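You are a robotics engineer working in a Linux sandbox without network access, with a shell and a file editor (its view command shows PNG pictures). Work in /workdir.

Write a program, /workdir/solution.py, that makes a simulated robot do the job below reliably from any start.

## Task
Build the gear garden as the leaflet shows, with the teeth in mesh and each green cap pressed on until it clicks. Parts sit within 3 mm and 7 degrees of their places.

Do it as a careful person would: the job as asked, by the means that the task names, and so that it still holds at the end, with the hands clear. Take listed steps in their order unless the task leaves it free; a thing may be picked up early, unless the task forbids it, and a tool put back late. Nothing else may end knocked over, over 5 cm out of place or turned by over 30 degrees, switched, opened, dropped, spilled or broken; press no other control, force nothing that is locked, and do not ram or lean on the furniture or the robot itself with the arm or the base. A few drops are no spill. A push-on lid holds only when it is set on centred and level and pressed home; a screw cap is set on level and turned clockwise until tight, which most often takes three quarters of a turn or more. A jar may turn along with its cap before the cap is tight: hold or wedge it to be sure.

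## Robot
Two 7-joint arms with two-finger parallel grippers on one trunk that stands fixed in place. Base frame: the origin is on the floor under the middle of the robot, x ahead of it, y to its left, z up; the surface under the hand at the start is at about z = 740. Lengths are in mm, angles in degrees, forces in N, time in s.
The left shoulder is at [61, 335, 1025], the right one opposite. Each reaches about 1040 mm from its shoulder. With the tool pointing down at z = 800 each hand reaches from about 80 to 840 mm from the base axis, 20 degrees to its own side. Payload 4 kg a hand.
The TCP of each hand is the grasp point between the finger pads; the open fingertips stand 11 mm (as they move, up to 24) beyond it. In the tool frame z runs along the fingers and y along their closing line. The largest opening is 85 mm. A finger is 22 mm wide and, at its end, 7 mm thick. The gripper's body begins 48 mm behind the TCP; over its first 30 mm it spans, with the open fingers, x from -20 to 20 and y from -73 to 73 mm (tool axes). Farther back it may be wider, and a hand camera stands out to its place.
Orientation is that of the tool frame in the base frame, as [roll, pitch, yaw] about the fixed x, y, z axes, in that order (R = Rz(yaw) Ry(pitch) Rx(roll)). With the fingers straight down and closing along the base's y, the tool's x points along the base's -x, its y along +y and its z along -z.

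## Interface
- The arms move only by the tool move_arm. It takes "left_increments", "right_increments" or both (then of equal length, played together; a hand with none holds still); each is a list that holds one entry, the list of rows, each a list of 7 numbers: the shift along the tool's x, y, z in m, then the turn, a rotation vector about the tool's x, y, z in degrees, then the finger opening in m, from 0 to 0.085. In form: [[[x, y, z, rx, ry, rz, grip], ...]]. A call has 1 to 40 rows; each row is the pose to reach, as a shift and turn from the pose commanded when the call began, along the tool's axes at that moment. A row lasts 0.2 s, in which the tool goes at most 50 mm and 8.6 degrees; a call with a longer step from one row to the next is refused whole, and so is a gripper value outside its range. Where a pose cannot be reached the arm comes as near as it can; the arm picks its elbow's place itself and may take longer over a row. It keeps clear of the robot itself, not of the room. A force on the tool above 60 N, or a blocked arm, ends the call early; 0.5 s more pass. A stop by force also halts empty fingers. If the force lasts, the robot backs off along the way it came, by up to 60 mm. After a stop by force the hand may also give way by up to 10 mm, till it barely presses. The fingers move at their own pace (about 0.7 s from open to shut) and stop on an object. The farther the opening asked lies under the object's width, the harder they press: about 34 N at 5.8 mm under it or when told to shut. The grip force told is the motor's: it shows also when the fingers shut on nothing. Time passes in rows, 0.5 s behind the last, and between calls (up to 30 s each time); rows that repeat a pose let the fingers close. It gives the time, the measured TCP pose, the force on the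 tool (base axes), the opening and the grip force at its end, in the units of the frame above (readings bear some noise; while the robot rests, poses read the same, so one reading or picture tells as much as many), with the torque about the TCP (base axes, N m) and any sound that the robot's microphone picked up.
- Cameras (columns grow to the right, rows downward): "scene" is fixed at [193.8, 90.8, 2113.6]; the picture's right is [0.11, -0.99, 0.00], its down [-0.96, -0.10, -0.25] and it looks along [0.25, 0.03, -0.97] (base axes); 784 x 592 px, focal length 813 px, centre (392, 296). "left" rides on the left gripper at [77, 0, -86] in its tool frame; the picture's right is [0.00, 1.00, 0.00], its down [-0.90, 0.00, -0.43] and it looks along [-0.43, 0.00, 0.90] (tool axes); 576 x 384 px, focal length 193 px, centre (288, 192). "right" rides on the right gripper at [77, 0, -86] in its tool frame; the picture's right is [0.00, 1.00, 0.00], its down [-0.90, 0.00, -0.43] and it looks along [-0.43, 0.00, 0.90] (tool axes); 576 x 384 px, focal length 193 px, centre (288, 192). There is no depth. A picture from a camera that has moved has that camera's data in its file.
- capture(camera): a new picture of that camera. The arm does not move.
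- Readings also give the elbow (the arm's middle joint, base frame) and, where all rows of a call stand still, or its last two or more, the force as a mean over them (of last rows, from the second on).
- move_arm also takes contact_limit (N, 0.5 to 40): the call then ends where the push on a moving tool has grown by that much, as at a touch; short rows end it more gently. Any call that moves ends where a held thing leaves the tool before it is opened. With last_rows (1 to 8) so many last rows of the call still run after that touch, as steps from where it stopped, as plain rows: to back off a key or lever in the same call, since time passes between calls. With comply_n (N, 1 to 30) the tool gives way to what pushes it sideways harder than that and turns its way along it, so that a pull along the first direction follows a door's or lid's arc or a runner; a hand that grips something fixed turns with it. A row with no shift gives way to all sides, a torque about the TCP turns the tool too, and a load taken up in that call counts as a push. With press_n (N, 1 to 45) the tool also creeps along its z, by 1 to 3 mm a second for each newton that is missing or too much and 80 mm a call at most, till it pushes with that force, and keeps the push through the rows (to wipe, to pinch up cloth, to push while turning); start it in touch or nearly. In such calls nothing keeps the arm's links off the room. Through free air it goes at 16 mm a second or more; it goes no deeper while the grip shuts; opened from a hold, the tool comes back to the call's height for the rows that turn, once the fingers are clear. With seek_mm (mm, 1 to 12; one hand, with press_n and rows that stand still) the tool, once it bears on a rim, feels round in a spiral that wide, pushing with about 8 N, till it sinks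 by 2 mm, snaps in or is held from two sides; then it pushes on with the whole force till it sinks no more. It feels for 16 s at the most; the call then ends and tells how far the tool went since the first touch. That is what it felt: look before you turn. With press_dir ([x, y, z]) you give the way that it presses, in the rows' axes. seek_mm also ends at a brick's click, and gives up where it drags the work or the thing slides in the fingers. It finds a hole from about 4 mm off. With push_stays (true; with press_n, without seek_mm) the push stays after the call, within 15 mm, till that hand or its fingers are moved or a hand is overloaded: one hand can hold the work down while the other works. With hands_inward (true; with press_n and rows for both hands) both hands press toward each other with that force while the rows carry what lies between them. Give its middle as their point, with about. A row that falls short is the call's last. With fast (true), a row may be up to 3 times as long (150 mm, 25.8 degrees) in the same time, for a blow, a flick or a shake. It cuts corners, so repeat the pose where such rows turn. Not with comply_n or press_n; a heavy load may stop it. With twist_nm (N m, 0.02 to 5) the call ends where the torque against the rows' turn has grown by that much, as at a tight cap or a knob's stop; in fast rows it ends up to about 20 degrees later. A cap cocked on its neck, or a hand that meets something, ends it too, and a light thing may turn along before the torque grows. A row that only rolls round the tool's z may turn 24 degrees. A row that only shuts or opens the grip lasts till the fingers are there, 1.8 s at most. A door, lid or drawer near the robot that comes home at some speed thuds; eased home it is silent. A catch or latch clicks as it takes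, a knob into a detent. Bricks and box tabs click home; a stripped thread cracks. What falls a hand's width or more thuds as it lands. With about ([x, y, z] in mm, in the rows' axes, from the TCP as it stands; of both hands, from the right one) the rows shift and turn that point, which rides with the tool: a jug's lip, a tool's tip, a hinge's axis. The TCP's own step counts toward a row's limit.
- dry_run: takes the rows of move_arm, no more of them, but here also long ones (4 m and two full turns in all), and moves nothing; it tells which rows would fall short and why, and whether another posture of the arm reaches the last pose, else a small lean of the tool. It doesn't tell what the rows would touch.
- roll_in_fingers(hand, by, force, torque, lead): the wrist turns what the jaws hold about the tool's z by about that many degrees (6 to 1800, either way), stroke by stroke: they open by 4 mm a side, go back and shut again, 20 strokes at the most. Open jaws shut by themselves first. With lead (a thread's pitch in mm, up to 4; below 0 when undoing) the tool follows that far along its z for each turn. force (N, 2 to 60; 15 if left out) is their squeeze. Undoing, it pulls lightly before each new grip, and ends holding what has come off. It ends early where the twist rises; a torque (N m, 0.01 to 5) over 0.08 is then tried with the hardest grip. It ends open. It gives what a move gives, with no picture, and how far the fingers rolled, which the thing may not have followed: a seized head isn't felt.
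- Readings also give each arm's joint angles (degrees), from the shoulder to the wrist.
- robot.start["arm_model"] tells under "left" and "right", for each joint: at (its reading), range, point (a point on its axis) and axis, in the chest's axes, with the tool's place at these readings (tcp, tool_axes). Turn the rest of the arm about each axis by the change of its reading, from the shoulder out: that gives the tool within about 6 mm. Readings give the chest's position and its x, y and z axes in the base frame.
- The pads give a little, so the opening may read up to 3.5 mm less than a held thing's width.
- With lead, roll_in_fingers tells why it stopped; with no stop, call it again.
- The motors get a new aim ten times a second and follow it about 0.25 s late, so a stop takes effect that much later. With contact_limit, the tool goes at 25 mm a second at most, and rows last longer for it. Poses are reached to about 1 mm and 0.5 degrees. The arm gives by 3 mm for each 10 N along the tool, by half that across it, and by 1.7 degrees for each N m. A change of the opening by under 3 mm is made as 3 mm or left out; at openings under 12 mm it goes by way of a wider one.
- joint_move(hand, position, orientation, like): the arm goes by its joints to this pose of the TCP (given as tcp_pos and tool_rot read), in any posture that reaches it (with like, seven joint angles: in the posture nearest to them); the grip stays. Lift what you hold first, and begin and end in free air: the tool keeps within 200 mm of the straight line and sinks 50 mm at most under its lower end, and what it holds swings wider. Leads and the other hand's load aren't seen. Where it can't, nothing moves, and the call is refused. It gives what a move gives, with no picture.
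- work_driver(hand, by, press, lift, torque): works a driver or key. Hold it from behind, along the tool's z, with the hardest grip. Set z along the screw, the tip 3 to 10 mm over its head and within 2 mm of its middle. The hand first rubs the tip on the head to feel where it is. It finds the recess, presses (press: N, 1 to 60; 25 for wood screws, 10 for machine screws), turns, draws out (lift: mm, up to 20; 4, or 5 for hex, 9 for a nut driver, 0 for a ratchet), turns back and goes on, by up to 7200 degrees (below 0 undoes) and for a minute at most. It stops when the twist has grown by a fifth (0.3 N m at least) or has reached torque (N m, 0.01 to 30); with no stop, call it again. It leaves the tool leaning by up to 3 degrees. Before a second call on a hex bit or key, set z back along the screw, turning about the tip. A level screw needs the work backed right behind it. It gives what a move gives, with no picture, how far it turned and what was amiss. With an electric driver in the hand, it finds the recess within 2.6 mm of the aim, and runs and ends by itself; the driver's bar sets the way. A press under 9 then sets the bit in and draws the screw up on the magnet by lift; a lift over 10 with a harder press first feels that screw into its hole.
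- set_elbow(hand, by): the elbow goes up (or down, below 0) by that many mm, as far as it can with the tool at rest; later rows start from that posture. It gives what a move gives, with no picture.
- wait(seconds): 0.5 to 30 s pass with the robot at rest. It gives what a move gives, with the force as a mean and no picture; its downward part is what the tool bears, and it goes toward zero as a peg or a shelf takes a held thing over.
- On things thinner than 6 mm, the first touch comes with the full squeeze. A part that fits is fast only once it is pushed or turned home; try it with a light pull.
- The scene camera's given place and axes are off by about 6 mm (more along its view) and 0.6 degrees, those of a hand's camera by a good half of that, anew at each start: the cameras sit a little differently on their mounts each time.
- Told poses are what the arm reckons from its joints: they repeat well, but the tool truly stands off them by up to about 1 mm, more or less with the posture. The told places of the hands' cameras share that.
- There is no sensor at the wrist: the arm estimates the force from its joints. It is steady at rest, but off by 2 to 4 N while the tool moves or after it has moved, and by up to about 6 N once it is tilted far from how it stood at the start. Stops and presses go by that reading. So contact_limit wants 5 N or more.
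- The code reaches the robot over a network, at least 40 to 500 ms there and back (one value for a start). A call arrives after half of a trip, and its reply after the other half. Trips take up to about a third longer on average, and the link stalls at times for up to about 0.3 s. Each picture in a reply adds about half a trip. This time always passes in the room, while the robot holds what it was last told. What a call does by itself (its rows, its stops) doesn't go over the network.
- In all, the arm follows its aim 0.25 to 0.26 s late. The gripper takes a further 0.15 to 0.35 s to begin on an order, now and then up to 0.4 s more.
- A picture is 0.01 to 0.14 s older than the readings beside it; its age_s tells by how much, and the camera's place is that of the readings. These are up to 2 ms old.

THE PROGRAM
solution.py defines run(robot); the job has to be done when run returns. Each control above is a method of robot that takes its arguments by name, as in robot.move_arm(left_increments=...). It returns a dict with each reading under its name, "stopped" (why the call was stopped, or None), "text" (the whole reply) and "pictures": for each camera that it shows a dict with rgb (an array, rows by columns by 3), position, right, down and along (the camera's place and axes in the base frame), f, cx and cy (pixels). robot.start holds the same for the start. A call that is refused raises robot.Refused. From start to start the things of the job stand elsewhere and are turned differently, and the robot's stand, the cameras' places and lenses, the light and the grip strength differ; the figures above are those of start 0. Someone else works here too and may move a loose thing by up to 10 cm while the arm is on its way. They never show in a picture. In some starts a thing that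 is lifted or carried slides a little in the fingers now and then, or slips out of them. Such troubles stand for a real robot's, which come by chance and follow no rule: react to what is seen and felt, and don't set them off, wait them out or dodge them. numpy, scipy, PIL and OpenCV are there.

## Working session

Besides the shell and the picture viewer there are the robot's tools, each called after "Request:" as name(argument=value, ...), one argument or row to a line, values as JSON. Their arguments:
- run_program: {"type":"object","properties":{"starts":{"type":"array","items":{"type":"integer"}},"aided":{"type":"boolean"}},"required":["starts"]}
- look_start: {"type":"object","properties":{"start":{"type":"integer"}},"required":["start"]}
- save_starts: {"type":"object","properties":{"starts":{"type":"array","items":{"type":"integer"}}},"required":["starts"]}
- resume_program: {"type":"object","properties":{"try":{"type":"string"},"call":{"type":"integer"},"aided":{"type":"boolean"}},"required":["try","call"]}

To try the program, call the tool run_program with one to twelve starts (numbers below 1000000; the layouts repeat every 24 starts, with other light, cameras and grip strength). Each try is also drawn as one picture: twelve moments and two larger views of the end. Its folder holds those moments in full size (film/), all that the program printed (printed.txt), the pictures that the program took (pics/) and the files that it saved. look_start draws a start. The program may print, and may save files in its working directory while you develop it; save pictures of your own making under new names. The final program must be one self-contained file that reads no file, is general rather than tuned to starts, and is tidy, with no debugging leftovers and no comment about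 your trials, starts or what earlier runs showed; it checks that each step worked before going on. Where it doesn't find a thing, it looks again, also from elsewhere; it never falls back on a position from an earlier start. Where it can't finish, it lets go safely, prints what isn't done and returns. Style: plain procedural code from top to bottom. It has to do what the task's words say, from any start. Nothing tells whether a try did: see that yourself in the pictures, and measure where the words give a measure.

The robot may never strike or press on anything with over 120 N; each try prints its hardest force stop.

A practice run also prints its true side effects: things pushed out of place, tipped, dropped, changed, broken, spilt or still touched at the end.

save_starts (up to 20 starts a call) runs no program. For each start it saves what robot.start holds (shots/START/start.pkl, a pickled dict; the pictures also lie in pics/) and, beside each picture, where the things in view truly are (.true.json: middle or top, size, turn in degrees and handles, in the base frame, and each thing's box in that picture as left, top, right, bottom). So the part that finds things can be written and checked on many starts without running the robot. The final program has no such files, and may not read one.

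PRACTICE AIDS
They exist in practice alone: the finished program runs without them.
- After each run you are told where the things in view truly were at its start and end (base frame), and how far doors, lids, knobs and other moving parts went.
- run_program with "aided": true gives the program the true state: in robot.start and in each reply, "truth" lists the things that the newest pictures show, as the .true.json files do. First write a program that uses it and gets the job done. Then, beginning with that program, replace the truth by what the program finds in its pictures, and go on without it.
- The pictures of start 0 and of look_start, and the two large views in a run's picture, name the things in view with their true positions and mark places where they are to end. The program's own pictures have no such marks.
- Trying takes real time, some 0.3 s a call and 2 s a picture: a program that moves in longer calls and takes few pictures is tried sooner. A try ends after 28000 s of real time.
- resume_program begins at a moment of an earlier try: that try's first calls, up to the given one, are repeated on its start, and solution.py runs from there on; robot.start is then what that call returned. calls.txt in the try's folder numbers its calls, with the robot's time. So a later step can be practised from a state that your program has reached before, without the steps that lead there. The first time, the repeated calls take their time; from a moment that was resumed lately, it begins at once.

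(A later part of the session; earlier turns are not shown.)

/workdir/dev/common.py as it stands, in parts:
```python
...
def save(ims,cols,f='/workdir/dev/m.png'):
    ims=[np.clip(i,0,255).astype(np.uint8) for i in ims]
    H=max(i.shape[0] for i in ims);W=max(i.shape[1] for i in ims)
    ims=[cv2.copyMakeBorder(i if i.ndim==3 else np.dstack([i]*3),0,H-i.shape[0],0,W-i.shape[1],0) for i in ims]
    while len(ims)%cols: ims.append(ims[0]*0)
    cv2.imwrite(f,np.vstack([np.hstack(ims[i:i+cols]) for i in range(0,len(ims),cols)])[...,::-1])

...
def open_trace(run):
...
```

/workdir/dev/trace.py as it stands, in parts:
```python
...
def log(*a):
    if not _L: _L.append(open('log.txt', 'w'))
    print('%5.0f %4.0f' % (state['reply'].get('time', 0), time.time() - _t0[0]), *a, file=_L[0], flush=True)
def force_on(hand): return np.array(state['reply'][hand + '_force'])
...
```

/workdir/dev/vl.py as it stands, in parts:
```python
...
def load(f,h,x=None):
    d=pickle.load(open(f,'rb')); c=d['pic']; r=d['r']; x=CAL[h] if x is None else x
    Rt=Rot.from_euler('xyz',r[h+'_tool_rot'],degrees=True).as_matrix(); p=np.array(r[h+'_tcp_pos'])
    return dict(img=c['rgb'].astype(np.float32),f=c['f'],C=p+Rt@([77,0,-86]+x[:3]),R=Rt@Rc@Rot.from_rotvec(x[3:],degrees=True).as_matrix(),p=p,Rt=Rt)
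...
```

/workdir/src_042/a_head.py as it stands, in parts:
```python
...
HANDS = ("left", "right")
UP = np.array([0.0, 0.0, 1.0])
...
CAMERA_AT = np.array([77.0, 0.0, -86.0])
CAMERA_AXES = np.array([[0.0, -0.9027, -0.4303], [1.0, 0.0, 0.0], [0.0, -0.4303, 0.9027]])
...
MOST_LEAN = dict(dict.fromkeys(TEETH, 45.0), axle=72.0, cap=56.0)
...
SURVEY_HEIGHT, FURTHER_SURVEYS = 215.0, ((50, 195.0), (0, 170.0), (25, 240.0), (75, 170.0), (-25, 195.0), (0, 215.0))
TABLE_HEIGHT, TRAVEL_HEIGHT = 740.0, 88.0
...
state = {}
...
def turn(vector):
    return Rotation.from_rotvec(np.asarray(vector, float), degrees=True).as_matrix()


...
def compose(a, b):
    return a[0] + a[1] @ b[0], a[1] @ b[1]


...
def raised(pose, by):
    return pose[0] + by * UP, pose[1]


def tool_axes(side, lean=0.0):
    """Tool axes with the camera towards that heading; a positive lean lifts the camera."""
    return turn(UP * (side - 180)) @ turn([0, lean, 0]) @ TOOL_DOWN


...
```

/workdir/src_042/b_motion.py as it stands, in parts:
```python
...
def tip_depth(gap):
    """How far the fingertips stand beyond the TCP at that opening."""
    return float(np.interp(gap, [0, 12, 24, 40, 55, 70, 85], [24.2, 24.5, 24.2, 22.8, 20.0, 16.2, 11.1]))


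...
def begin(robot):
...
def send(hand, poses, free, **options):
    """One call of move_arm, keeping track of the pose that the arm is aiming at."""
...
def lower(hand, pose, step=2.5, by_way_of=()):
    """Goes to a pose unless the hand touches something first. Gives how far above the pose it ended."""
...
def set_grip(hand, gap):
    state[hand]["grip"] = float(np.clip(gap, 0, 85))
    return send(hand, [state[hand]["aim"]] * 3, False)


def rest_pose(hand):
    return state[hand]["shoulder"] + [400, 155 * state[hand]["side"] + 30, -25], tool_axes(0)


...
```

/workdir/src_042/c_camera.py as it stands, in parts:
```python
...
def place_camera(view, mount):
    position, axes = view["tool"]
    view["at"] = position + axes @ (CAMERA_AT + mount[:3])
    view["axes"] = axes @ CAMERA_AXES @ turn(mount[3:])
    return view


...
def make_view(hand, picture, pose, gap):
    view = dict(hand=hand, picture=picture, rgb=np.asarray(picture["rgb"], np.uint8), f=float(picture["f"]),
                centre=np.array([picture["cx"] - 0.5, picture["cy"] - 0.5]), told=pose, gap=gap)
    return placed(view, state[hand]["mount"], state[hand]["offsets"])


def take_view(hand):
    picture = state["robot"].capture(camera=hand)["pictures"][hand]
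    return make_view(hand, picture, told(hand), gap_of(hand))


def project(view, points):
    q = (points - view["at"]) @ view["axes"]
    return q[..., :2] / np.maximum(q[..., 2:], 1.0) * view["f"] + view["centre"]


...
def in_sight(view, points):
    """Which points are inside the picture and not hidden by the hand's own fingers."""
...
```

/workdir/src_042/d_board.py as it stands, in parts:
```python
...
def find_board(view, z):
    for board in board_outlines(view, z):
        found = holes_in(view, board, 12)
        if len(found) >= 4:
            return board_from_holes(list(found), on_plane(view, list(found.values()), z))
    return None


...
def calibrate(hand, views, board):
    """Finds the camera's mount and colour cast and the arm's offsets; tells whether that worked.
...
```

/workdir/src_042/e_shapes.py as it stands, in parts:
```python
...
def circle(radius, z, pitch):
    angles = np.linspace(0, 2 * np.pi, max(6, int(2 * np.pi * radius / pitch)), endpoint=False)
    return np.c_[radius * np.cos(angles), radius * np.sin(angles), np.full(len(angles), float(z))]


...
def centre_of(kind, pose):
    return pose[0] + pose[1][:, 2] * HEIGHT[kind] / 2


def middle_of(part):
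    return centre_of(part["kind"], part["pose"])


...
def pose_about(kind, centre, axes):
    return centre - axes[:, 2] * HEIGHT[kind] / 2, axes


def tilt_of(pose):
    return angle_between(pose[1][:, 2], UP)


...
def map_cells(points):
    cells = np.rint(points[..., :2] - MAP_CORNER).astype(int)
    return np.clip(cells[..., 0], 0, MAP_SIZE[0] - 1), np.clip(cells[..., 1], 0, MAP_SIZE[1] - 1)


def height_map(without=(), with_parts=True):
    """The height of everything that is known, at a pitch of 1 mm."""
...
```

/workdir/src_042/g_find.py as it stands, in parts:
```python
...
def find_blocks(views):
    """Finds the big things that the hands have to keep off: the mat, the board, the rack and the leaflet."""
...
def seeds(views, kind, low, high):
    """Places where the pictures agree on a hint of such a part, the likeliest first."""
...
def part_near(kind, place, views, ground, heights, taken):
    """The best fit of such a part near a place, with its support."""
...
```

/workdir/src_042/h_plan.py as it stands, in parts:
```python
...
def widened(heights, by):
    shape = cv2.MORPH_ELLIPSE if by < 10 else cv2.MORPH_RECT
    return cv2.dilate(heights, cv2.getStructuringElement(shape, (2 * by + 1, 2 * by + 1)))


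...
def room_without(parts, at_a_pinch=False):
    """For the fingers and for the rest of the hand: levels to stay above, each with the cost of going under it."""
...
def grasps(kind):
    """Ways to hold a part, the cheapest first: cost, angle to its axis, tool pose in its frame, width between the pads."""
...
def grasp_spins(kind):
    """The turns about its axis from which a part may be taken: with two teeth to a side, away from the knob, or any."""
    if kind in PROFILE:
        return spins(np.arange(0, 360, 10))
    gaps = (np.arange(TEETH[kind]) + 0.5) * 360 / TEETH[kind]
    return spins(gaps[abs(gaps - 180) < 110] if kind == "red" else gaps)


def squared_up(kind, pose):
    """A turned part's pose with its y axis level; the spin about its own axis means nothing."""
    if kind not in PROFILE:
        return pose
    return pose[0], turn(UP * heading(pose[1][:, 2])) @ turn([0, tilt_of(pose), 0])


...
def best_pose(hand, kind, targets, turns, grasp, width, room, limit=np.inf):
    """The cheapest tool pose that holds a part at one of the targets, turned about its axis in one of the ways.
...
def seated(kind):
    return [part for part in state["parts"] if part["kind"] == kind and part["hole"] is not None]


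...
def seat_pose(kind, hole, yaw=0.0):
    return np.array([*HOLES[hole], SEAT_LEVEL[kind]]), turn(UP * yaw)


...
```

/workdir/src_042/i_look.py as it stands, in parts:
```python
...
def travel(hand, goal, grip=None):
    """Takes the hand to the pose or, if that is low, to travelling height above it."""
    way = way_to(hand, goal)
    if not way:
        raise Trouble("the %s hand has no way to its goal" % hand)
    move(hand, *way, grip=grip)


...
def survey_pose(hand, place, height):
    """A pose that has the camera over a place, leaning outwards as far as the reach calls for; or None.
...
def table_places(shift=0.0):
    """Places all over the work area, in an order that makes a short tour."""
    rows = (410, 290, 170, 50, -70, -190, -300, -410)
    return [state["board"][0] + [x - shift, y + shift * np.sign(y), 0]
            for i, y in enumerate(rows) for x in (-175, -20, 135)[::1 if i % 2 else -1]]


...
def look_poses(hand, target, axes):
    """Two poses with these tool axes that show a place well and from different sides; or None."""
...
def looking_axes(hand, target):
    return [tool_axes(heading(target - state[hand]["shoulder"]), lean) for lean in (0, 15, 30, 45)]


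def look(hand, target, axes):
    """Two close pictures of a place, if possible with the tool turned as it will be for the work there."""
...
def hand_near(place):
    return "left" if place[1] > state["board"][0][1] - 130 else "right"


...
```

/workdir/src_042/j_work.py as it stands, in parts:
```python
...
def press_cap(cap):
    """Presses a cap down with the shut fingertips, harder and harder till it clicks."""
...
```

```bash
cd /workdir/dev; cat > mktrace.py <<'E'
"mktrace.py RUN : trace.pkl (no truth, no parts) from the pictures of an untraced run"
from common import *
run=sys.argv[1]; D=glob.glob('/workdir/runs/%s*'%run)[0]; s=int(D.split('start')[1])
st=pickle.load(open(f'/workdir/shots/{s%24}/start.pkl','rb')); st.pop('pictures'); begin(types.SimpleNamespace(start=st))
T={int(l.split()[0]):float(l.split()[1]) for l in open(D+'/calls.txt')}
R=[]
for f in sorted(glob.glob(D+'/pics/*.json'),key=lambda f:int(os.path.basename(f).split('_')[0])):
    n,h=os.path.basename(f)[:-5].split('_')[:2]; n=int(n)
    if n==0 or 'true' in f: continue
    j=json.load(open(f)); A=np.array([j['right'],j['down'],j['along']]).T@CAMERA_AXES.T; u,_,w=np.linalg.svd(A); A=u@w
    R.append(dict(hand=h,pic=dict(rgb=cv2.imencode('.png',cv2.imread(f[:-4]+'png')[...,::-1])[1],f=j['f'],cx=288.,cy=192.),tool=(np.array(j['position'])-A@CAMERA_AT,A),gap=85.,time=T.get(n,0),call=n,by='',truth=[],load=None,parts=[]))
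mk=lambda r: make_view(r['hand'],dict(r['pic'],rgb=cv2.imdecode(r['pic']['rgb'],1)),r['tool'],r['gap'])
NS=next(i for i in range(30,60) if R[i]['time']-R[i-1]['time']>15); print(len(R),NS)
state['board']=find_board(mk(R[0]),771.)
for h in HANDS: print(calibrate(h,[mk(r) for r in R[1:NS] if r['hand']==h],state['board']),state['board'][0],state[h]['mount'])
find_blocks([mk(r) for r in R[:NS]])
pickle.dump(dict(views=R,start=st,blocks=state['blocks'],arms={h:dict(mount=state[h]['mount'],offsets=state[h]['offsets'],gains=state[h]['gains'],board=state['board']) for h in HANDS}),open(D+'/trace.pkl','wb'))
E
timeout 500 python mktrace.py 042_start2405; cat > t92.py <<'E'
from common import *
d=pickle.load(open('/workdir/runs/042_start2405/trace.pkl','rb')); R=d['views']
for i,r in enumerate(R):
    if 880<r['time']<1330 or np.linalg.norm((r['tool'][0]+r['tool'][1]@CAMERA_AT-[219,-5,0])[:2])<170: print(i+1,r['call'],r['time'],r['hand'][0],(r['tool'][0]+r['tool'][1]@CAMERA_AT).round(),end=' | ')
E
timeout 100 python t92.py | cut -c1-6000
```

```text
1053 36
True [595.5  164.52 771.95] [ 3.98 -0.53 -2.69 -0.03  0.28  0.28]
True [595.5  164.52 771.95] [-1.1  -0.28 -6.98  0.28  0.28 -0.04]
50 244 304.5 r [350.  36. 891.] | 51 250 307.5 r [283. 102. 796.] | 151 764 882.8 r [ 343. -109.  956.] | 152 769 885.5 r [344.  30. 956.] | 153 773 888.2 r [484.  31. 955.] | 154 778 892.3 r [536. -30. 940.] | 155 781 894.4 r [498.  70. 939.] | 156 789 901.0 l [498. 132. 938.] | 157 792 903.7 l [538.  32. 938.] | 158 797 906.5 l [682. 624. 951.] | 159 801 910.8 l [527. 624. 952.] | 160 805 917.2 l [371. 625. 952.] | 161 809 924.0 l [371. 505. 952.] | 162 813 929.1 l [527. 506. 952.] | 163 817 931.7 l [682. 504. 952.] | 164 821 934.7 l [680. 384. 952.] | 165 825 937.2 l [526. 385. 951.] | 166 829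 941.0 l [371. 385. 952.] | 167 833 942.8 l [371. 265. 952.] | 168 837 945.2 l [526. 265. 953.] | 169 841 949.8 l [680. 264. 952.] | 170 845 963.0 l [680.  46. 952.] | 171 849 967.1 l [524.  46. 951.] | 172 853 971.6 l [370.  45. 952.] | 173 863 981.3 r [369. -75. 953.] | 174 868 985.3 r [526. -74. 952.] | 175 872 987.5 r [680. -75. 953.] | 176 876 991.4 r [ 680. -184.  952.] | 177 880 994.1 r [ 525. -183.  952.] | 178 885 996.8 r [ 370. -183.  952.] | 179 889 999.5 r [ 369. -293.  953.] | 180 894 1003.6 r [ 526. -293.  952.] | 181 898 1006.1 r [ 680. -294.  952.] | 182 908 1014.8 l [496. 179. 939.] | 183 911 1017.3 l [537.  80. 938.] | 184 915 1021.4 l [730. 575. 964.] | 185 919 1027.8 l [575. 575. 951.] | 186 923 1032.9 l [421. 576. 952.] | 187 927 1036.2 l [421. 455. 952.] | 188 931 1038.9 l [576. 455. 952.] | 189 935 1041.1 l [730. 455. 964.] | 190 939 1044.0 l [731. 335. 965.] | 191 943 1047.7 l [575. 335. 951.] | 192 947 1049.6 l [421. 336. 952.] | 193 951 1051.9 l [421. 215. 952.] | 194 955 1056.9 l [575. 215. 952.] | 195 959 1059.6 l [732. 216. 964.] | 196 963 1075.1 l [730.  95. 964.] | 197 968 1080.0 l [575.  96. 952.] | 198 972 1082.3 l [420.  96. 953.] | 199 980 1087.7 r [420. -24. 953.] | 200 984 1089.9 r [575. -24. 952.] | 201 988 1092.2 r [730. -25. 965.] | 202 992 1094.4 r [ 729. -134.  966.] | 203 996 1096.7 r [ 575. -134.  953.] | 204 1001 1099.2 r [ 419. -133.  952.] | 205 1005 1101.7 r [ 419. -244.  953.] | 206 1011 1105.5 r [ 575. -243.  953.] | 207 1015 1106.7 r [ 730. -245.  966.] | 208 1026 1116.9 l [503. 139. 939.] | 209 1029 1120.9 l [542.  38. 938.] | 210 1034 1128.0 l [581. 208. 939.] | 211 1037 1133.0 l [581. 308. 938.] | 212 1042 1140.0 l [622. 275. 938.] | 213 1045 1143.4 l [621. 175. 938.] | 214 1050 1151.6 l [606. 132. 938.] | 215 1053 1152.3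 l [606. 231. 938.] | 216 1058 1156.4 l [635. 196. 938.] | 217 1061 1161.3 l [636.  97. 938.] | 218 1066 1165.9 l [613.  51. 938.] | 219 1069 1170.9 l [614. 151. 938.] | 220 1074 1180.5 l [588. 101. 939.] | 221 1077 1185.6 l [588.   1. 938.] | 222 1086 1195.5 r [ 783. -227.  947.] | 223 1089 1197.9 r [ 730. -111.  946.] | 224 1096 1210.7 r [ 813. -156.  892.] | 225 1102 1214.9 r [599.  66. 950.] | 226 1105 1217.8 r [648.  94. 952.] | 227 1113 1225.0 r [634.  42. 948.] | 228 1116 1229.8 r [544.  80. 947.] | 229 1121 1232.6 r [ 610. -124.  946.] | 230 1124 1234.8 r [ 718. -194.  946.] | 231 1130 1242.0 r [ 714. -128.  892.] | 232 1136 1247.9 r [624. 117. 949.] | 233 1139 1250.4 r [666. 153. 952.] | 234 1148 1256.6 r [663.  99. 948.] | 235 1151 1260.1 r [565. 121. 948.] | 236 1156 1263.0 r [554.  76. 921.] | 237 1159 1265.2 r [523. -20. 921.] | 238 1163 1267.9 r [597. -28. 955.] | 239 1167 1271.8 r [457. -28. 955.] | 240 1175 1278.4 l [528.  42. 955.] | 241 1179 1281.2 l [456. 111. 955.] | 242 1183 1283.9 l [598. 112. 955.] | 243 1188 1286.8 l [556. 183. 938.] | 244 1191 1290.9 l [516. 283. 938.] | 245 1195 1297.0 l [707. 600. 980.] | 246 1199 1302.3 l [551. 600. 980.] | 247 1203 1304.2 l [396. 600. 980.] | 248 1208 1309.2 l [396. 480. 980.] | 249 1212 1311.9 l [552. 480. 980.] | 250 1216 1314.2 l [707. 481. 980.] | 251 1220 1316.9 l [706. 360. 980.] | 252 1224 1321.6 l [550. 360. 980.] | 253 1228 1323.9 l [396. 361. 980.] | 254 1232 1328.3 l [395. 240. 980.] | 271 1309 1400.7 r [345.  21. 953.] | 272 1313 1404.5 r [345. -98. 953.] | 389 1831 1887.4 l [370.  46. 951.] | 390 1840 1893.5 r [368. -73. 954.] | 458 2138 2158.5 r [345.  21. 953.] | 459 2142 2160.8 r [345. -98. 952.] | 546 2521 2488.1 l [371.  45. 952.] | 547 2530 2495.6 r [370. -74. 953.] | 606 2787 2712.3 r [346.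  21. 953.] | 607 2791 2716.2 r [345. -99. 953.] | 690 3155 3035.4 l [371.  45. 952.] | 691 3164 3041.9 r [369. -73. 952.] | 756 3459 3300.3 r [346.  21. 952.] | 757 3463 3302.8 r [345. -98. 952.] | 842 3834 3623.2 l [371.  45. 952.] | 843 3843 3630.4 r [370. -74. 953.] | 916 4167 3914.7 r [346.  22. 952.] | 917 4171 3917.4 r [345. -98. 952.] | 992 4502 4214.3 l [370.  45. 952.] | 993 4511 4219.7 r [370. -73. 952.] | 
```

```bash
cd /workdir/dev; rm -f m.png; cat > t93.py <<'E'
from common import *
V=open_trace('042_start2405'); c=np.array([220,-4,751.])
ims=[]
for n in (151,152,172,173,271,272):
    v=V[n]; im=v['rgb'].copy(); p=project(v,c); cv2.circle(im,tuple(np.rint(p).astype(int)),16,(255,0,255),1); ims.append(im)
    print(n,v['hand'],v['at'].round(),in_sight(v,c+circle(10,0,8)).mean())
save(ims,2)
for lo,hi in ((149,157),(158,181),(262,286)):
    vs=V[lo:hi+1]; eyes=np.array([v['at'][:2] for v in vs]); low,high=eyes.min(0)-140,eyes.max(0)+140
    S=seeds(vs,'cap',low,high); print(lo,low.round(),[ (i,s.round()) for i,s in enumerate(S) if np.linalg.norm(s-c)<40],len(S))
    s,p=part_near('cap',c,vs,height_map(with_parts=False),height_map(),[]); print('  fit',s,p and (centre_of('cap',p),tilt_of(p)))
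E
timeout 500 python t93.py
```

```text
151 right [ 344. -113.  963.] 0.0
152 right [342.  28. 963.] 0.5714285714285714
172 left [369.  42. 956.] 0.2857142857142857
173 right [370. -78. 960.] 0.0
271 right [344.  18. 960.] 0.2857142857142857
272 right [ 346. -101.  960.] 0.0
149 [ 202. -253.] [(10, array([214.,  -7., 763.]))] 14
  fit 0.7757109936751974 (array([219.05,  -5.77, 750.59]), 89.99999999734644)
158 [ 229. -437.] [(11, array([244.,   7., 763.]))] 12
  fit 0.0 None
262 [ 204. -465.] [(9, array([225., -12., 763.])), (10, array([243.,  -6., 763.]))] 11
  fit 0.6281987034888364 (array([219.01,  -5.62, 749.97]), 89.99999995873294)
```

View /workdir/dev/m.png

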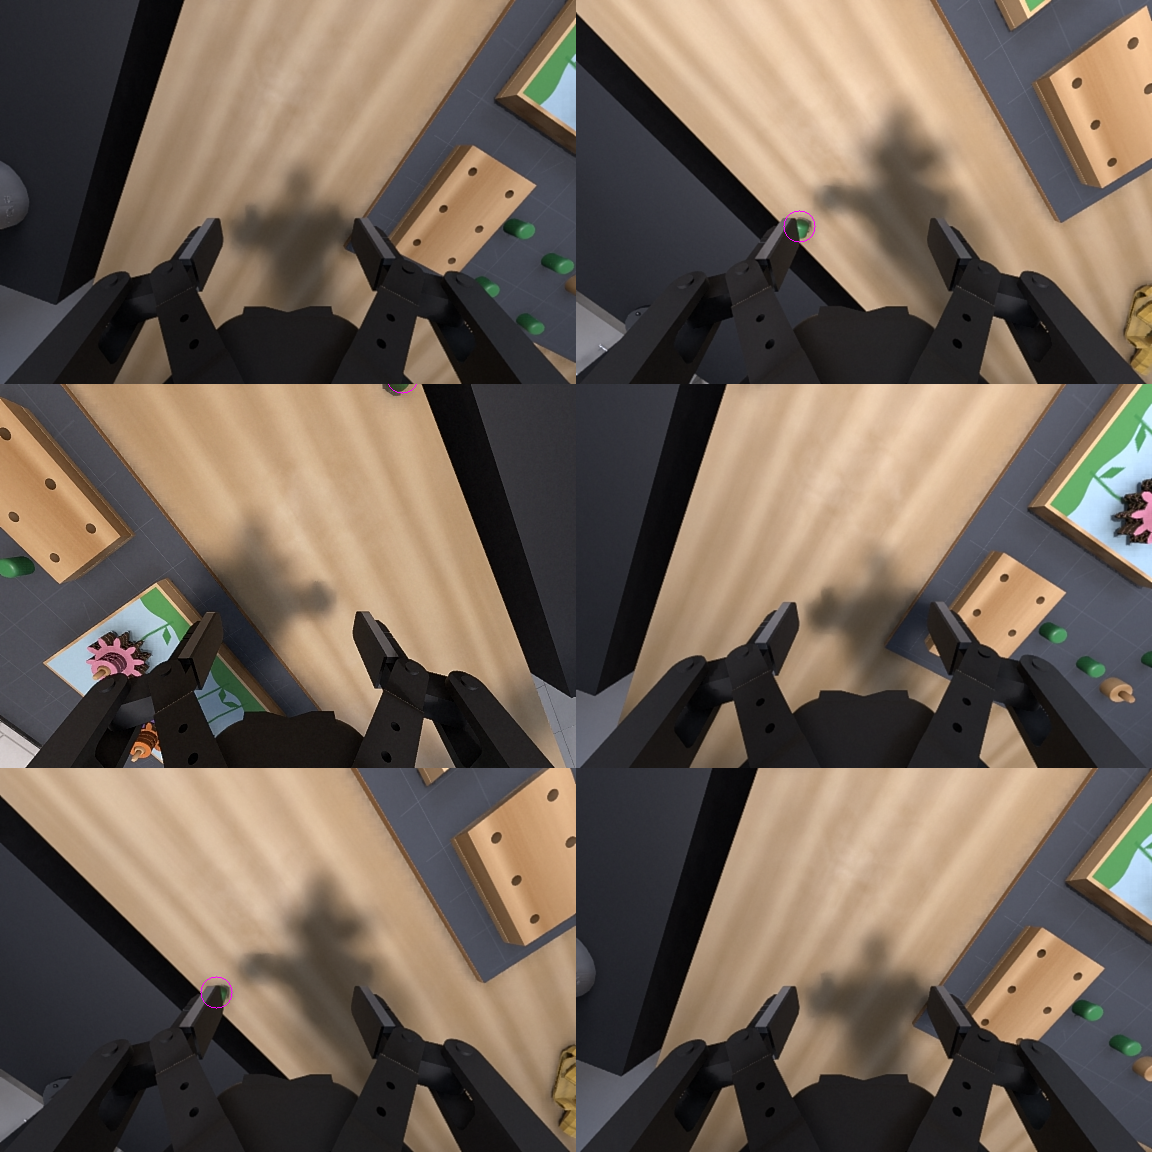

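```bash
cd /workdir/dev; nproc; cat > t94.py <<'E'
from common import *
from multiprocessing import Pool
V=open_trace('042_start2405'); ground = height_map(with_parts=False); state["tall"] = widened(ground * (ground > state["table"] + TRAVEL_HEIGHT), 20)
for h in HANDS: state[h]['last_view']=next(v for v in V[1:] if v['hand']==h); state[h]['aim']=rest_pose(h)
B=state['board'][0]; room=room_without([])
def views_for(places,height):
    out=[]
    for p in places:
        h=hand_near(p); pose=survey_pose(h,p,height)
        if pose: out.append(place_camera(dict(state[h]['last_view'],tool=pose,gap=85.),state[h]['mount']))
    return out
def cover(views,c):
    eyes=np.array([v['at'][:2] for v in views])
    if not np.all((eyes.min(0)-140<c[:2])&(c[:2]<eyes.max(0)+140)): return 0
    return sum(in_sight(v,c+circle(14,0,12)).all() and np.linalg.norm((c-v['at'])[:2])<v['at'][2]-state['table'] for v in views)
def pickable(kind,pose):
    pose=squared_up(kind,pose); tilt=tilt_of(pose)
    return any(best_pose(h,kind,[pose],grasp_spins(kind),g,w,room) for c,p,g,w in grasps(kind)[::3] if abs(p-tilt)<=MOST_LEAN[kind] for h in HANDS)
def cell(a):
    x,y=a; z=ground[map_cells(np.array([x,y,0.]))]; c=np.array([x,y,z+10.])
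    if z>state['table']+35: return ' ## '
    lk=any(look_poses(h,c,ax) for h in HANDS for ax in looking_axes(h,c))
    pk=sum(pickable('cap',pose_about('cap',c,turn(UP*a)@turn([0,90,0]))) for a in (0,90,180,270))
    return '%d%s%d '%(min(9,sum(cover(S,c) for S in SV)),'L' if lk else '.',pk)
if __name__=='__main__':
    SV=[views_for(table_places(s),h) for s,h in FURTHER_SURVEYS[:2]] if len(sys.argv)<2 else eval(sys.argv[1])
    print([len(s) for s in SV])
    xs=(1000,940,880,820,700,580,460,380,320,260,215); ys=B[1]+np.arange(770,-771,-70)
    with Pool(8) as P: R=P.map(cell,[(x,y) for x in xs for y in ys])
    print('     '+''.join('%4d'%y for y in ys))
    for i,x in enumerate(xs): print('%4d  '%x+''.join(R[i*len(ys):(i+1)*len(ys)]))
E
OMP_NUM_THREADS=1 timeout 560 python t94.py
```

```text
2
[24, 24]
      934 864 794 724 654 584 514 444 374 304 234 164  94  24 -45-115-185-255-325-395-465-535-605
1000   ##  ##  ##  ## 0L0 0L0 0L4 0L0  ##  ##  ##  ##  ##  ##  ## 0.0 0L3 0L0 0L0  ##  ##  ##  ## 
 940   ##  ##  ##  ## 0L0 0L4 0L4 0.0  ##  ##  ##  ##  ##  ##  ## 0L0 0L4 0L0 0L0  ##  ##  ##  ## 
 880   ##  ##  ## 0L0 0L2 0L4 0L4 0L0  ##  ##  ##  ##  ##  ##  ## 0L0 0L4 0L3 0L0  ##  ##  ##  ## 
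 820   ##  ## 0L0 0L0 2L0 2L4 4L4 3L4 4L0 4L0 3L3 5L4 3L4 4L4 4L4 4L4 4L4 2L4 2L0  ##  ##  ##  ## 
 700   ##  ##  ##  ## 4L0 5L4 8L4 7L4 6L4 6L4 5L4 8L4 6L4 7L4 7L4 8L4 6L4 5L4 2L0  ##  ##  ##  ## 
 580   ##  ##  ##  ## 7L0 8L4 9L4 9L4 9L4 9L0 9L4 7L4 9L4 8L4 9L4 9L4 9L4 9L4 7L0  ##  ##  ##  ## 
 460   ##  ##  ##  ## 6L0 8L4 8L4 7L4 7L3 7L3 6L4 7L4 8L4 8L4 9L4 9L4 7L4 6L4 3L0  ##  ##  ##  ## 
 380   ##  ##  ##  ## 3L4 4L4 9L4 7L4 5L4 5L4 3L4 5L4 3L4 5L4 6L4 4L4 4L4 4L4 3L0  ##  ##  ##  ## 
 320   ##  ##  ## 1L0 2L2 3L4 5L4 5L4 5L4 5L4 5L4 4L4 3L4 2L4 2L4 4L4 4L4 4L4 2L0  ##  ##  ##  ## 
 260   ##  ##  ##  ## 2L0 2L4 1L4 2L4 2L4 2L4 1L4 1L4 1L4 1L4 1L4 2L4 2L4 3L4 2L0  ##  ##  ##  ## 
 215   ##  ##  ##  ## 0L0 0L4 0L4 0L4 0L4 0L4 0L4 0L4 0L4 0L4 0L4 0L4 0L4 0L4 0L0  ##  ##  ##  ## 
```

```bash
cd /workdir/dev; timeout 500 python mktrace.py 042_start2402; cat > x7.py <<'E'
def experiment():
    state['parts']=[dict(kind=k,pose=compose(state['board'],seat_pose(k,h)),hole=h,support=.8,clicked=False) for h in range(6) for k in ('axle','cap')]
    def show(t): take_view('left'); log(t,[(x['name'][:6],x['centre'],x['tilt']) for x in _T['t'] if abs(x['centre'][1]-192)<8 or 'cap' in x['name']]); log([x for x in _T['t'] if 'cap' in x['name']][0])
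    look('left',middle_of(seated('cap')[2]),tool_axes(0)); show('before')
    for h in (2,3):
        try: press_cap(seated('cap')[h])
        except Trouble as e: log(e)
        look('left',middle_of(seated('cap')[2]),tool_axes(0)); show('after %d'%h)
E
python mkresume.py 042_start2402 40 x7.py
```

```text
192 36
True [595.2  164.83 771.78] [ 1.3  -0.07  3.44 -0.32  0.06 -0.06]
True [595.2  164.83 771.78] [-2.14  0.96  6.11 -0.31 -0.48  0.24]
```

Request:
resume_program(
  try="042_start2402",
  call=934,
  aided=true,
)

```text
start 2402: the program ran to its end; ended at 932 s after 57 calls; force stops 0; side effects: none; picture: runs/043_start2402/film.png
truly, at the start (base frame, mm): wooden axle middle [492.0, -103.0, 774.0], turned 178.0 degrees; red gear middle [645.0, 493.0, 770.0], turned 83.0 degrees; wooden axle middle [445.0, -80.0, 765.0], turned -164.0 degrees; yellow gear middle [750.0, 267.0, 761.0], turned 54.0 degrees; wooden axle middle [453.0, -121.0, 765.0], turned 1.0 degrees; blue gear middle [549.0, 442.0, 757.0], turned 153.0 degrees; wooden axle middle [697.0, -121.0, 774.0], turned -27.0 degrees; orange gear middle [395.0, 235.0, 752.0], turned -24.0 degrees; wooden axle middle [510.0, -182.0, 763.0], turned -31.0 degrees; purple gear middle [756.0, 446.0, 761.0], turned 94.0 degrees; wooden axle middle [487.0, -17.0, 774.0], turned 179.0 degrees; pink gear middle [631.0, 380.0, 761.0], turned -5.0 degrees; daisy disc middle [763.0, -95.0, 765.0], turned -90.0 degrees; axle cap middle [753.0, -147.0, 757.0], turned -124.0 degrees; axle cap middle [748.0, 97.0, 757.0], turned -11.0 degrees; axle cap middle [702.0, -80.0, 757.0], turned -46.0 degrees
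truly, at the end (base frame, mm): red gear middle [585.0, 269.0, 796.0], turned 76.0 degrees; yellow gear middle [623.0, 236.0, 787.0], turned -56.0 degrees; blue gear middle [608.0, 192.0, 783.0], turned 48.0 degrees; orange gear middle [638.0, 158.0, 787.0], turned -57.0 degrees; purple gear middle [616.0, 111.0, 787.0], turned 41.0 degrees; pink gear middle [590.0, 61.0, 787.0], turned -3.0 degrees; daisy disc middle [608.0, 192.0, 795.0], turned -37.0 degrees; axle cap middle [590.0, 62.0, 809.0], turned -108.0 degrees; axle cap middle [624.0, 236.0, 809.0], turned -5.0 degrees; axle cap middle [616.0, 111.0, 809.0], turned -26.0 degrees; axle cap middle [585.0, 268.0, 809.0], turned -127.0 degrees; axle cap middle [608.0, 192.0, 810.0], turned 108.0 degrees; axle cap middle [638.0, 157.0, 809.0], turned 16.0 degrees; garden panel middle [593.0, 165.0, 760.0], turned -90.0 degrees; gear project board middle [748.0, 165.0, 744.0], turned -90.0 degrees; yellow t-shirt middle [570.0, -475.0, 762.0], its own corners (two of the hem, then the upper outer ends) [[520.0, -498.0, 743.0], [574.0, -469.0, 742.0], [603.0, -537.0, 741.0], [526.0, -360.0, 741.0]], the middle of its top edge [615.0, -440.0, 742.0], 22% lying open
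```

```bash
cd /workdir; cut -c1-520 runs/043_start2402/log.txt
```

```text
  891    8 before [('blue g', [608.0, 192.0, 783.0], 0), ('wooden', [608.0, 192.0, 783.0], 0), ('daisy ', [608.0, 192.0, 795.0], 0), ('axle c', [590.0, 62.0, 809.0], 0), ('axle c', [623.0, 236.0, 809.0], 0), ('axle c', [616.0, 111.0, 809.0], 0)]
  891    8 {'name': 'axle cap', 'centre': [590.0, 62.0, 809.0], 'size': [20.0, 20.0, 17.0], 'yaw': -108.0, 'tilt': 0, 'foot_top_z': [800.0, 817.0]}
  896   12    lower short 1.8 xy [ 0.5 -0.2] F [-0.5 -0.4  4.7]
  909   48 TROUBLE in press_cap a cap has not clicked
  909   48 a cap has not clicked
  912   52 after 2 [('blue g', [608.0, 192.0, 783.0], 0), ('wooden', [608.0, 192.0, 783.0], 0), ('daisy ', [608.0, 192.0, 795.0], 0), ('axle c', [590.0, 62.0, 809.0], 0), ('axle c', [623.0, 236.0, 809.0], 0), ('axle c', [616.0, 111.0, 809.0], 0)]
  912   52 {'name': 'axle cap', 'centre': [590.0, 62.0, 809.0], 'size': [20.0, 20.0, 17.0], 'yaw': -108.0, 'tilt': 0, 'foot_top_z': [800.0, 817.0]}
  929   90 TROUBLE in press_cap a cap has not clicked
  929   90 a cap has not clicked
  932   94 after 3 [('blue g', [608.0, 192.0, 783.0], 0), ('wooden', [608.0, 192.0, 783.0], 0), ('daisy ', [608.0, 192.0, 795.0], 0), ('axle c', [590.0, 62.0, 809.0], 0), ('axle c', [624.0, 236.0, 809.0], 0), ('axle c', [616.0, 111.0, 809.0], 0)]
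  932   94 {'name': 'axle cap', 'centre': [590.0, 62.0, 809.0], 'size': [20.0, 20.0, 17.0], 'yaw': -108.0, 'tilt': 0, 'foot_top_z': [800.0, 817.0]}
  932   94 end
```

```bash
cd /workdir/dev; cat > t95.py <<'E'
import pickle,glob,collections,numpy as np
C=collections.Counter()
for f in sorted(glob.glob('/workdir/runs/0[34]*/trace.pkl')):
    if not any(r in f for r in ('033','034','040','043')): continue
    d=pickle.load(open(f,'rb')); seen=set()
    for v in d['views']:
        for t in v['truth']:
            if t['name']=='axle cap' and 805<t['centre'][2]<815:
                p=[p for p in v['parts'] if p['kind']=='cap' and p['hole'] is not None and np.linalg.norm(p['pose'][0][:2]-t['centre'][:2])<6]
                if p: seen.add((p[0]['hole'],p[0]['clicked'],t['centre'][2],tuple(t['foot_top_z']),t['tilt']))
    if '043' in f: print(seen); continue
    for s in seen: C[s[1:]]+=1
for k in sorted(C): print(k,C[k])
E
timeout 500 python t95.py; grep -h "heard" ../runs/040_start13[01]/log.txt | cut -c1-220 | head -14
```

```text
{(1, False, 809.0, (800.0, 817.0), 0), (4, False, 809.0, (800.0, 817.0), 0), (5, False, 809.0, (800.0, 817.0), 0)}
(False, 810.0, (801.0, 818.0), 0) 58
(True, 809.0, (800.0, 817.0), 0) 65
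(True, 810.0, (801.0, 818.0), 0) 1
  994 1478    send left {'press_n': 22.0} [591.8  11.4 842.2] F [-1.1  2.3 22.4] gap 0.0  ['heard: snap']
 1004 1516    send left {'press_n': 22.0} [617.7  60.8 842.2] F [-1.1  2.3 22.2] gap 0.0  ['heard: snap']
 1015 1555    send left {'press_n': 22.0} [639.4 106.3 841.9] F [ 0.1  1.6 22.1] gap 0.0  ['heard: snap']
 1026 1594    send left {'press_n': 22.0} [609.5 141.7 841.9] F [ 0.6  1.7 22.5] gap 0.0  ['heard: snap']
 1037 1632    send left {'press_n': 22.0} [625.4 185.7 841.8] F [-0.6  0.9 22.1] gap 0.0  ['heard: snap']
 1048 1664    send left {'press_n': 22.0} [586.3 218.4 841.5] F [-1.   0.3 23.2] gap 0.0  ['heard: snap']
  745 1138    send left {} [428.1 319.3 859.6] F [-0.4  2.4 -0.4] gap 14.1 stopped in row 5 (left hand): the held thing left the tool; the commanded pose is now the measured one ['heard: thud']
 1091 1598    send left {'press_n': 16.0} [591.2  62.  841.9] F [ 0.1  0.6 14.8] gap 0.0  ['heard: snap']
 1101 1627    send left {'press_n': 22.0} [617.4 110.7 841.6] F [-0.5  1.6 21.4] gap 0.0  ['heard: snap']
 1112 1660    send left {'press_n': 22.0} [639.1 157.4 841.8] F [-2.7  0.8 22.1] gap 0.0  ['heard: snap']
 1121 1690    send left {'press_n': 16.0} [608.9 192.6 841.9] F [-1.4  1.8 15.7] gap 0.0  ['heard: snap']
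 1132 1722    send left {'press_n': 22.0} [625.3 235.6 841.9] F [-1.7  1.2 21.8] gap 0.0  ['heard: snap']
 1142 1753    send left {'press_n': 22.0} [586.3 268.9 841.5] F [-0.1  1.4 21.9] gap 0.0  ['heard: snap']
```

```bash
cd /workdir/dev; cat > t96.py <<'E'
import pickle,glob,collections,numpy as np
for f in sorted(glob.glob('/workdir/runs/0[34]*/trace.pkl')):
    if not any(r in f for r in ('033','034','040')): continue
    d=pickle.load(open(f,'rb'))
    for n,v in enumerate(d['views']):
        for t in v['truth']:
            if t['name']=='axle cap' and t['centre'][2]==810:
                p=[p for p in v['parts'] if p['kind']=='cap' and p['hole'] is not None and np.linalg.norm(p['pose'][0][:2]-t['centre'][:2])<6]
                if p and p[0]['clicked']: print(f,n+1,v['time'],p[0]['hole'],t,[(x['name'],x['centre'],x['foot_top_z']) for x in v['truth'] if np.linalg.norm(np.array(x['centre'][:2])-t['centre'][:2])<4][:3]); last=f
import os; os.system("grep -E 'heard|PLAN cap' %s | cut -c1-200"%last.replace('trace.pkl','log.txt'))
E
timeout 500 python t96.py | cut -c1-420 | tail -24
```

```text
  739 1005 PLAN cap right cost 1.5 pick [ 674.3 -221.9  777.4] lean 0v side 10 open 30.0 | place [590.1  11.8 830.3] lean 0v side 20 5  w 20.0
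  779 1050 PLAN cap left cost 1.6 pick [ 379.  -129.7  768.1] lean 0v side -2 open 30.0 | place [585.5 219.  830.2] lean 0v side -10 0  w 20.0
  822 1103 PLAN cap right cost 3.6 pick [753.8 -84.  778.9] lean 15^ side 3 open 30.0 | place [609.5  57.3 832.3] lean 15^ side 30 4  w 20.0
  864 1149 PLAN cap left cost 1.5 pick [448.  -63.  768.2] lean 0v side -13 open 30.0 | place [624.5 186.1 830.2] lean 0v side -10 1  w 20.0
  907 1201 PLAN cap right cost 3.3 pick [764.6 -45.6 779.4] lean 15^ side 27 open 30.0 | place [632.2 104.2 832.3] lean 15^ side 30 3  w 20.0
  946 1248 PLAN cap left cost 2.6 pick [717.9  34.1 779.5] lean 10^ side -22 open 30.0 | place [620.6 187.6 831.7] lean 10^ side -20 1  w 20.0
  982 1311    send left {'press_n': 16.0} [591.6  12.  841.2] F [-0.5  0.8 14.3] gap 0.0  ['heard: snap']
  992 1338    send left {'press_n': 16.0} [618.2  61.3 841.2] F [-3.1  0.3 16.1] gap 0.0  ['heard: snap']
  998 1350    send left {'contact_limit': 5.5} [638.1 108.1 843. ] F [-2.1 -2.2  2.8] gap 0.0  ['heard: snap']
 1011 1385    send left {'press_n': 22.0} [609.8 142.4 841. ] F [-2.3  0.5 21. ] gap 0.0  ['heard: snap']
 1023 1416    send left {'press_n': 22.0} [625.3 185.6 841. ] F [-2.7 -1.4 22.6] gap 0.0  ['heard: snap']
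 1032 1441    send left {'press_n': 16.0} [586.6 218.9 841.2] F [-1.2 -1.  15.9] gap 0.0  ['heard: snap']
/workdir/runs/033_start116/trace.pkl 178 1037.2 3 {'name': 'axle cap', 'centre': [638.0, 108.0, 810.0], 'size': [20.0, 20.0, 17.0], 'yaw': 148.0, 'tilt': 0, 'foot_top_z': [801.0, 818.0]} [('wooden axle', [638.0, 107.0, 783.0], [758.0, 808.0]), ('orange gear', [638.0, 107.0, 787.0], [775.0, 799.0]), ('axle cap', [638.0, 108.0, 810.0], [801.0, 818.0])]
/workdir/runs/033_start116/trace.pkl 179 1039.3 3 {'name': 'axle cap', 'centre': [638.0, 108.0, 810.0], 'size': [20.0, 20.0, 17.0], 'yaw': 148.0, 'tilt': 0, 'foot_top_z': [801.0, 818.0]} [('wooden axle', [638.0, 107.0, 783.0], [758.0, 808.0]), ('orange gear', [638.0, 107.0, 787.0], [775.0, 799.0]), ('axle cap', [638.0, 108.0, 810.0], [801.0, 818.0])]
/workdir/runs/033_start116/trace.pkl 180 1041.6 3 {'name': 'axle cap', 'centre': [638.0, 108.0, 810.0], 'size': [20.0, 20.0, 17.0], 'yaw': 148.0, 'tilt': 0, 'foot_top_z': [801.0, 818.0]} [('wooden axle', [638.0, 107.0, 783.0], [758.0, 808.0]), ('orange gear', [638.0, 107.0, 787.0], [775.0, 799.0]), ('axle cap', [638.0, 108.0, 810.0], [801.0, 818.0])]
/workdir/runs/033_start116/trace.pkl 181 1043.5 3 {'name': 'axle cap', 'centre': [638.0, 108.0, 810.0], 'size': [20.0, 20.0, 17.0], 'yaw': 148.0, 'tilt': 0, 'foot_top_z': [801.0, 818.0]} [('wooden axle', [638.0, 107.0, 783.0], [758.0, 808.0]), ('orange gear', [638.0, 107.0, 787.0], [775.0, 799.0]), ('axle cap', [638.0, 108.0, 810.0], [801.0, 818.0])]
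/workdir/runs/033_start116/trace.pkl 182 1045.8 3 {'name': 'axle cap', 'centre': [638.0, 108.0, 810.0], 'size': [20.0, 20.0, 17.0], 'yaw': 148.0, 'tilt': 0, 'foot_top_z': [801.0, 818.0]} [('wooden axle', [638.0, 107.0, 783.0], [758.0, 808.0]), ('orange gear', [638.0, 107.0, 787.0], [775.0, 799.0]), ('axle cap', [638.0, 108.0, 810.0], [801.0, 818.0])]
/workdir/runs/033_start116/trace.pkl 183 1047.8 3 {'name': 'axle cap', 'centre': [638.0, 108.0, 810.0], 'size': [20.0, 20.0, 17.0], 'yaw': 148.0, 'tilt': 0, 'foot_top_z': [801.0, 818.0]} [('wooden axle', [638.0, 107.0, 783.0], [758.0, 808.0]), ('orange gear', [638.0, 107.0, 787.0], [775.0, 799.0]), ('axle cap', [638.0, 108.0, 810.0], [801.0, 818.0])]
/workdir/runs/033_start116/trace.pkl 184 1050.0 3 {'name': 'axle cap', 'centre': [638.0, 108.0, 810.0], 'size': [20.0, 20.0, 17.0], 'yaw': 148.0, 'tilt': 0, 'foot_top_z': [801.0, 818.0]} [('wooden axle', [638.0, 107.0, 783.0], [758.0, 808.0]), ('orange gear', [638.0, 107.0, 787.0], [775.0, 799.0]), ('axle cap', [638.0, 108.0, 810.0], [801.0, 818.0])]
/workdir/runs/033_start116/trace.pkl 185 1052.0 3 {'name': 'axle cap', 'centre': [638.0, 108.0, 810.0], 'size': [20.0, 20.0, 17.0], 'yaw': 148.0, 'tilt': 0, 'foot_top_z': [801.0, 818.0]} [('wooden axle', [638.0, 107.0, 783.0], [758.0, 808.0]), ('orange gear', [638.0, 107.0, 787.0], [775.0, 799.0]), ('axle cap', [638.0, 108.0, 810.0], [801.0, 818.0])]
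/workdir/runs/033_start116/trace.pkl 186 1054.2 3 {'name': 'axle cap', 'centre': [638.0, 108.0, 810.0], 'size': [20.0, 20.0, 17.0], 'yaw': 148.0, 'tilt': 0, 'foot_top_z': [801.0, 818.0]} [('wooden axle', [638.0, 107.0, 783.0], [758.0, 808.0]), ('orange gear', [638.0, 107.0, 787.0], [775.0, 799.0]), ('axle cap', [638.0, 108.0, 810.0], [801.0, 818.0])]
/workdir/runs/033_start116/trace.pkl 187 1056.2 3 {'name': 'axle cap', 'centre': [638.0, 108.0, 810.0], 'size': [20.0, 20.0, 17.0], 'yaw': 148.0, 'tilt': 0, 'foot_top_z': [801.0, 818.0]} [('wooden axle', [638.0, 107.0, 783.0], [758.0, 808.0]), ('orange gear', [638.0, 107.0, 787.0], [775.0, 799.0]), ('axle cap', [638.0, 108.0, 810.0], [801.0, 818.0])]
/workdir/runs/033_start116/trace.pkl 188 1058.5 3 {'name': 'axle cap', 'centre': [638.0, 108.0, 810.0], 'size': [20.0, 20.0, 17.0], 'yaw': 148.0, 'tilt': 0, 'foot_top_z': [801.0, 818.0]} [('wooden axle', [638.0, 107.0, 783.0], [758.0, 808.0]), ('orange gear', [638.0, 107.0, 787.0], [775.0, 799.0]), ('axle cap', [638.0, 108.0, 810.0], [801.0, 818.0])]
/workdir/runs/033_start116/trace.pkl 189 1060.4 3 {'name': 'axle cap', 'centre': [638.0, 108.0, 810.0], 'size': [20.0, 20.0, 17.0], 'yaw': 148.0, 'tilt': 0, 'foot_top_z': [801.0, 818.0]} [('wooden axle', [638.0, 107.0, 783.0], [758.0, 808.0]), ('orange gear', [638.0, 107.0, 787.0], [775.0, 799.0]), ('axle cap', [638.0, 108.0, 810.0], [801.0, 818.0])]
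```

```bash
cd /workdir/dev; cat > x7.py <<'E'
def experiment():
    state['parts']=[dict(kind=k,pose=compose(state['board'],seat_pose(k,h)),hole=h,support=.8,clicked=False) for h in range(6) for k in ('axle','cap')]
    def show(t):
        take_view('left'); log(t,force_on('left'),[(x['name'][:6],x['centre']) for x in _T['t'] if abs(x['centre'][1]-192)<8])
    cap=seated('cap')[2]; pose=(cap['pose'][0]+UP*(5+tip_depth(20)),tool_axes(0))
    travel('left',pose,grip=28.0); lower('left',pose); set_grip('left',0.0); show('gripped')
    for h in (2,4,6):
        send('left',[raised(pose,h)]*3,False); show('lifted %d'%h)
E
python mkresume.py 042_start2402 40 x7.py
```

```text
(no output)
```

Request:
resume_program(
  try="042_start2402",
  call=934,
  aided=true,
)

```text
start 2402: the program ran to its end; ended at 898 s after 17 calls; force stops 0; side effects: gears cap4 is still touched; picture: runs/044_start2402/film.png
truly, at the start (base frame, mm): wooden axle middle [492.0, -103.0, 774.0], turned 178.0 degrees; red gear middle [645.0, 493.0, 770.0], turned 83.0 degrees; wooden axle middle [445.0, -80.0, 765.0], turned -164.0 degrees; yellow gear middle [750.0, 267.0, 761.0], turned 54.0 degrees; wooden axle middle [453.0, -121.0, 765.0], turned 1.0 degrees; blue gear middle [549.0, 442.0, 757.0], turned 153.0 degrees; wooden axle middle [697.0, -121.0, 774.0], turned -27.0 degrees; orange gear middle [395.0, 235.0, 752.0], turned -24.0 degrees; wooden axle middle [510.0, -182.0, 763.0], turned -31.0 degrees; purple gear middle [756.0, 446.0, 761.0], turned 94.0 degrees; wooden axle middle [487.0, -17.0, 774.0], turned 179.0 degrees; pink gear middle [631.0, 380.0, 761.0], turned -5.0 degrees; daisy disc middle [763.0, -95.0, 765.0], turned -90.0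 degrees; axle cap middle [753.0, -147.0, 757.0], turned -124.0 degrees; axle cap middle [748.0, 97.0, 757.0], turned -11.0 degrees; axle cap middle [702.0, -80.0, 757.0], turned -46.0 degrees
truly, at the end (base frame, mm): red gear middle [585.0, 269.0, 796.0], turned 76.0 degrees; yellow gear middle [623.0, 236.0, 787.0], turned -55.0 degrees; blue gear middle [608.0, 192.0, 789.0], turned 45.0 degrees; orange gear middle [637.0, 157.0, 787.0], turned -56.0 degrees; purple gear middle [616.0, 111.0, 787.0], turned 41.0 degrees; pink gear middle [589.0, 61.0, 787.0], turned -3.0 degrees; daisy disc middle [608.0, 192.0, 801.0], turned -40.0 degrees; axle cap middle [590.0, 62.0, 809.0], turned -108.0 degrees; axle cap middle [623.0, 236.0, 809.0], turned -5.0 degrees; axle cap middle [616.0, 111.0, 809.0], turned -26.0 degrees; axle cap middle [585.0, 268.0, 809.0], turned -127.0 degrees; axle cap middle [608.0, 192.0, 816.0], turned 104.0 degrees; axle cap middle [637.0, 157.0, 809.0], turned 17.0 degrees; garden panel middle [592.0, 165.0, 760.0], turned -90.0 degrees; gear project board middle [748.0, 165.0, 744.0], turned -90.0 degrees; yellow t-shirt middle [570.0, -475.0, 762.0], its own corners (two of the hem, then the upper outer ends) [[520.0, -498.0, 743.0], [574.0, -469.0, 742.0], [603.0, -537.0, 741.0], [526.0, -360.0, 741.0]], the middle of its top edge [615.0, -440.0, 742.0], 22% lying open
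```

```bash
cd /workdir; cut -c1-300 runs/044_start2402/log.txt
```

```text
  894   10    grip 0.0 -> 20.1 27.7
  894   10 gripped [-0.8  0.6 -0.1] [('blue g', [608.0, 192.0, 783.0]), ('daisy ', [608.0, 192.0, 795.0]), ('axle c', [608.0, 192.0, 810.0])]
  895   13 lifted 2 [0. 0. 0.] [('blue g', [608.0, 192.0, 785.0]), ('daisy ', [608.0, 192.0, 797.0]), ('axle c', [608.0, 192.0, 812.0])]
  896   16 lifted 4 [-0.8 -0.6 -2.3] [('blue g', [608.0, 192.0, 787.0]), ('daisy ', [608.0, 192.0, 799.0]), ('axle c', [608.0, 192.0, 814.0])]
  898   18 lifted 6 [-1.1 -0.4 -2.7] [('blue g', [608.0, 192.0, 789.0]), ('daisy ', [608.0, 192.0, 801.0]), ('axle c', [608.0, 192.0, 816.0])]
  898   18 end
```

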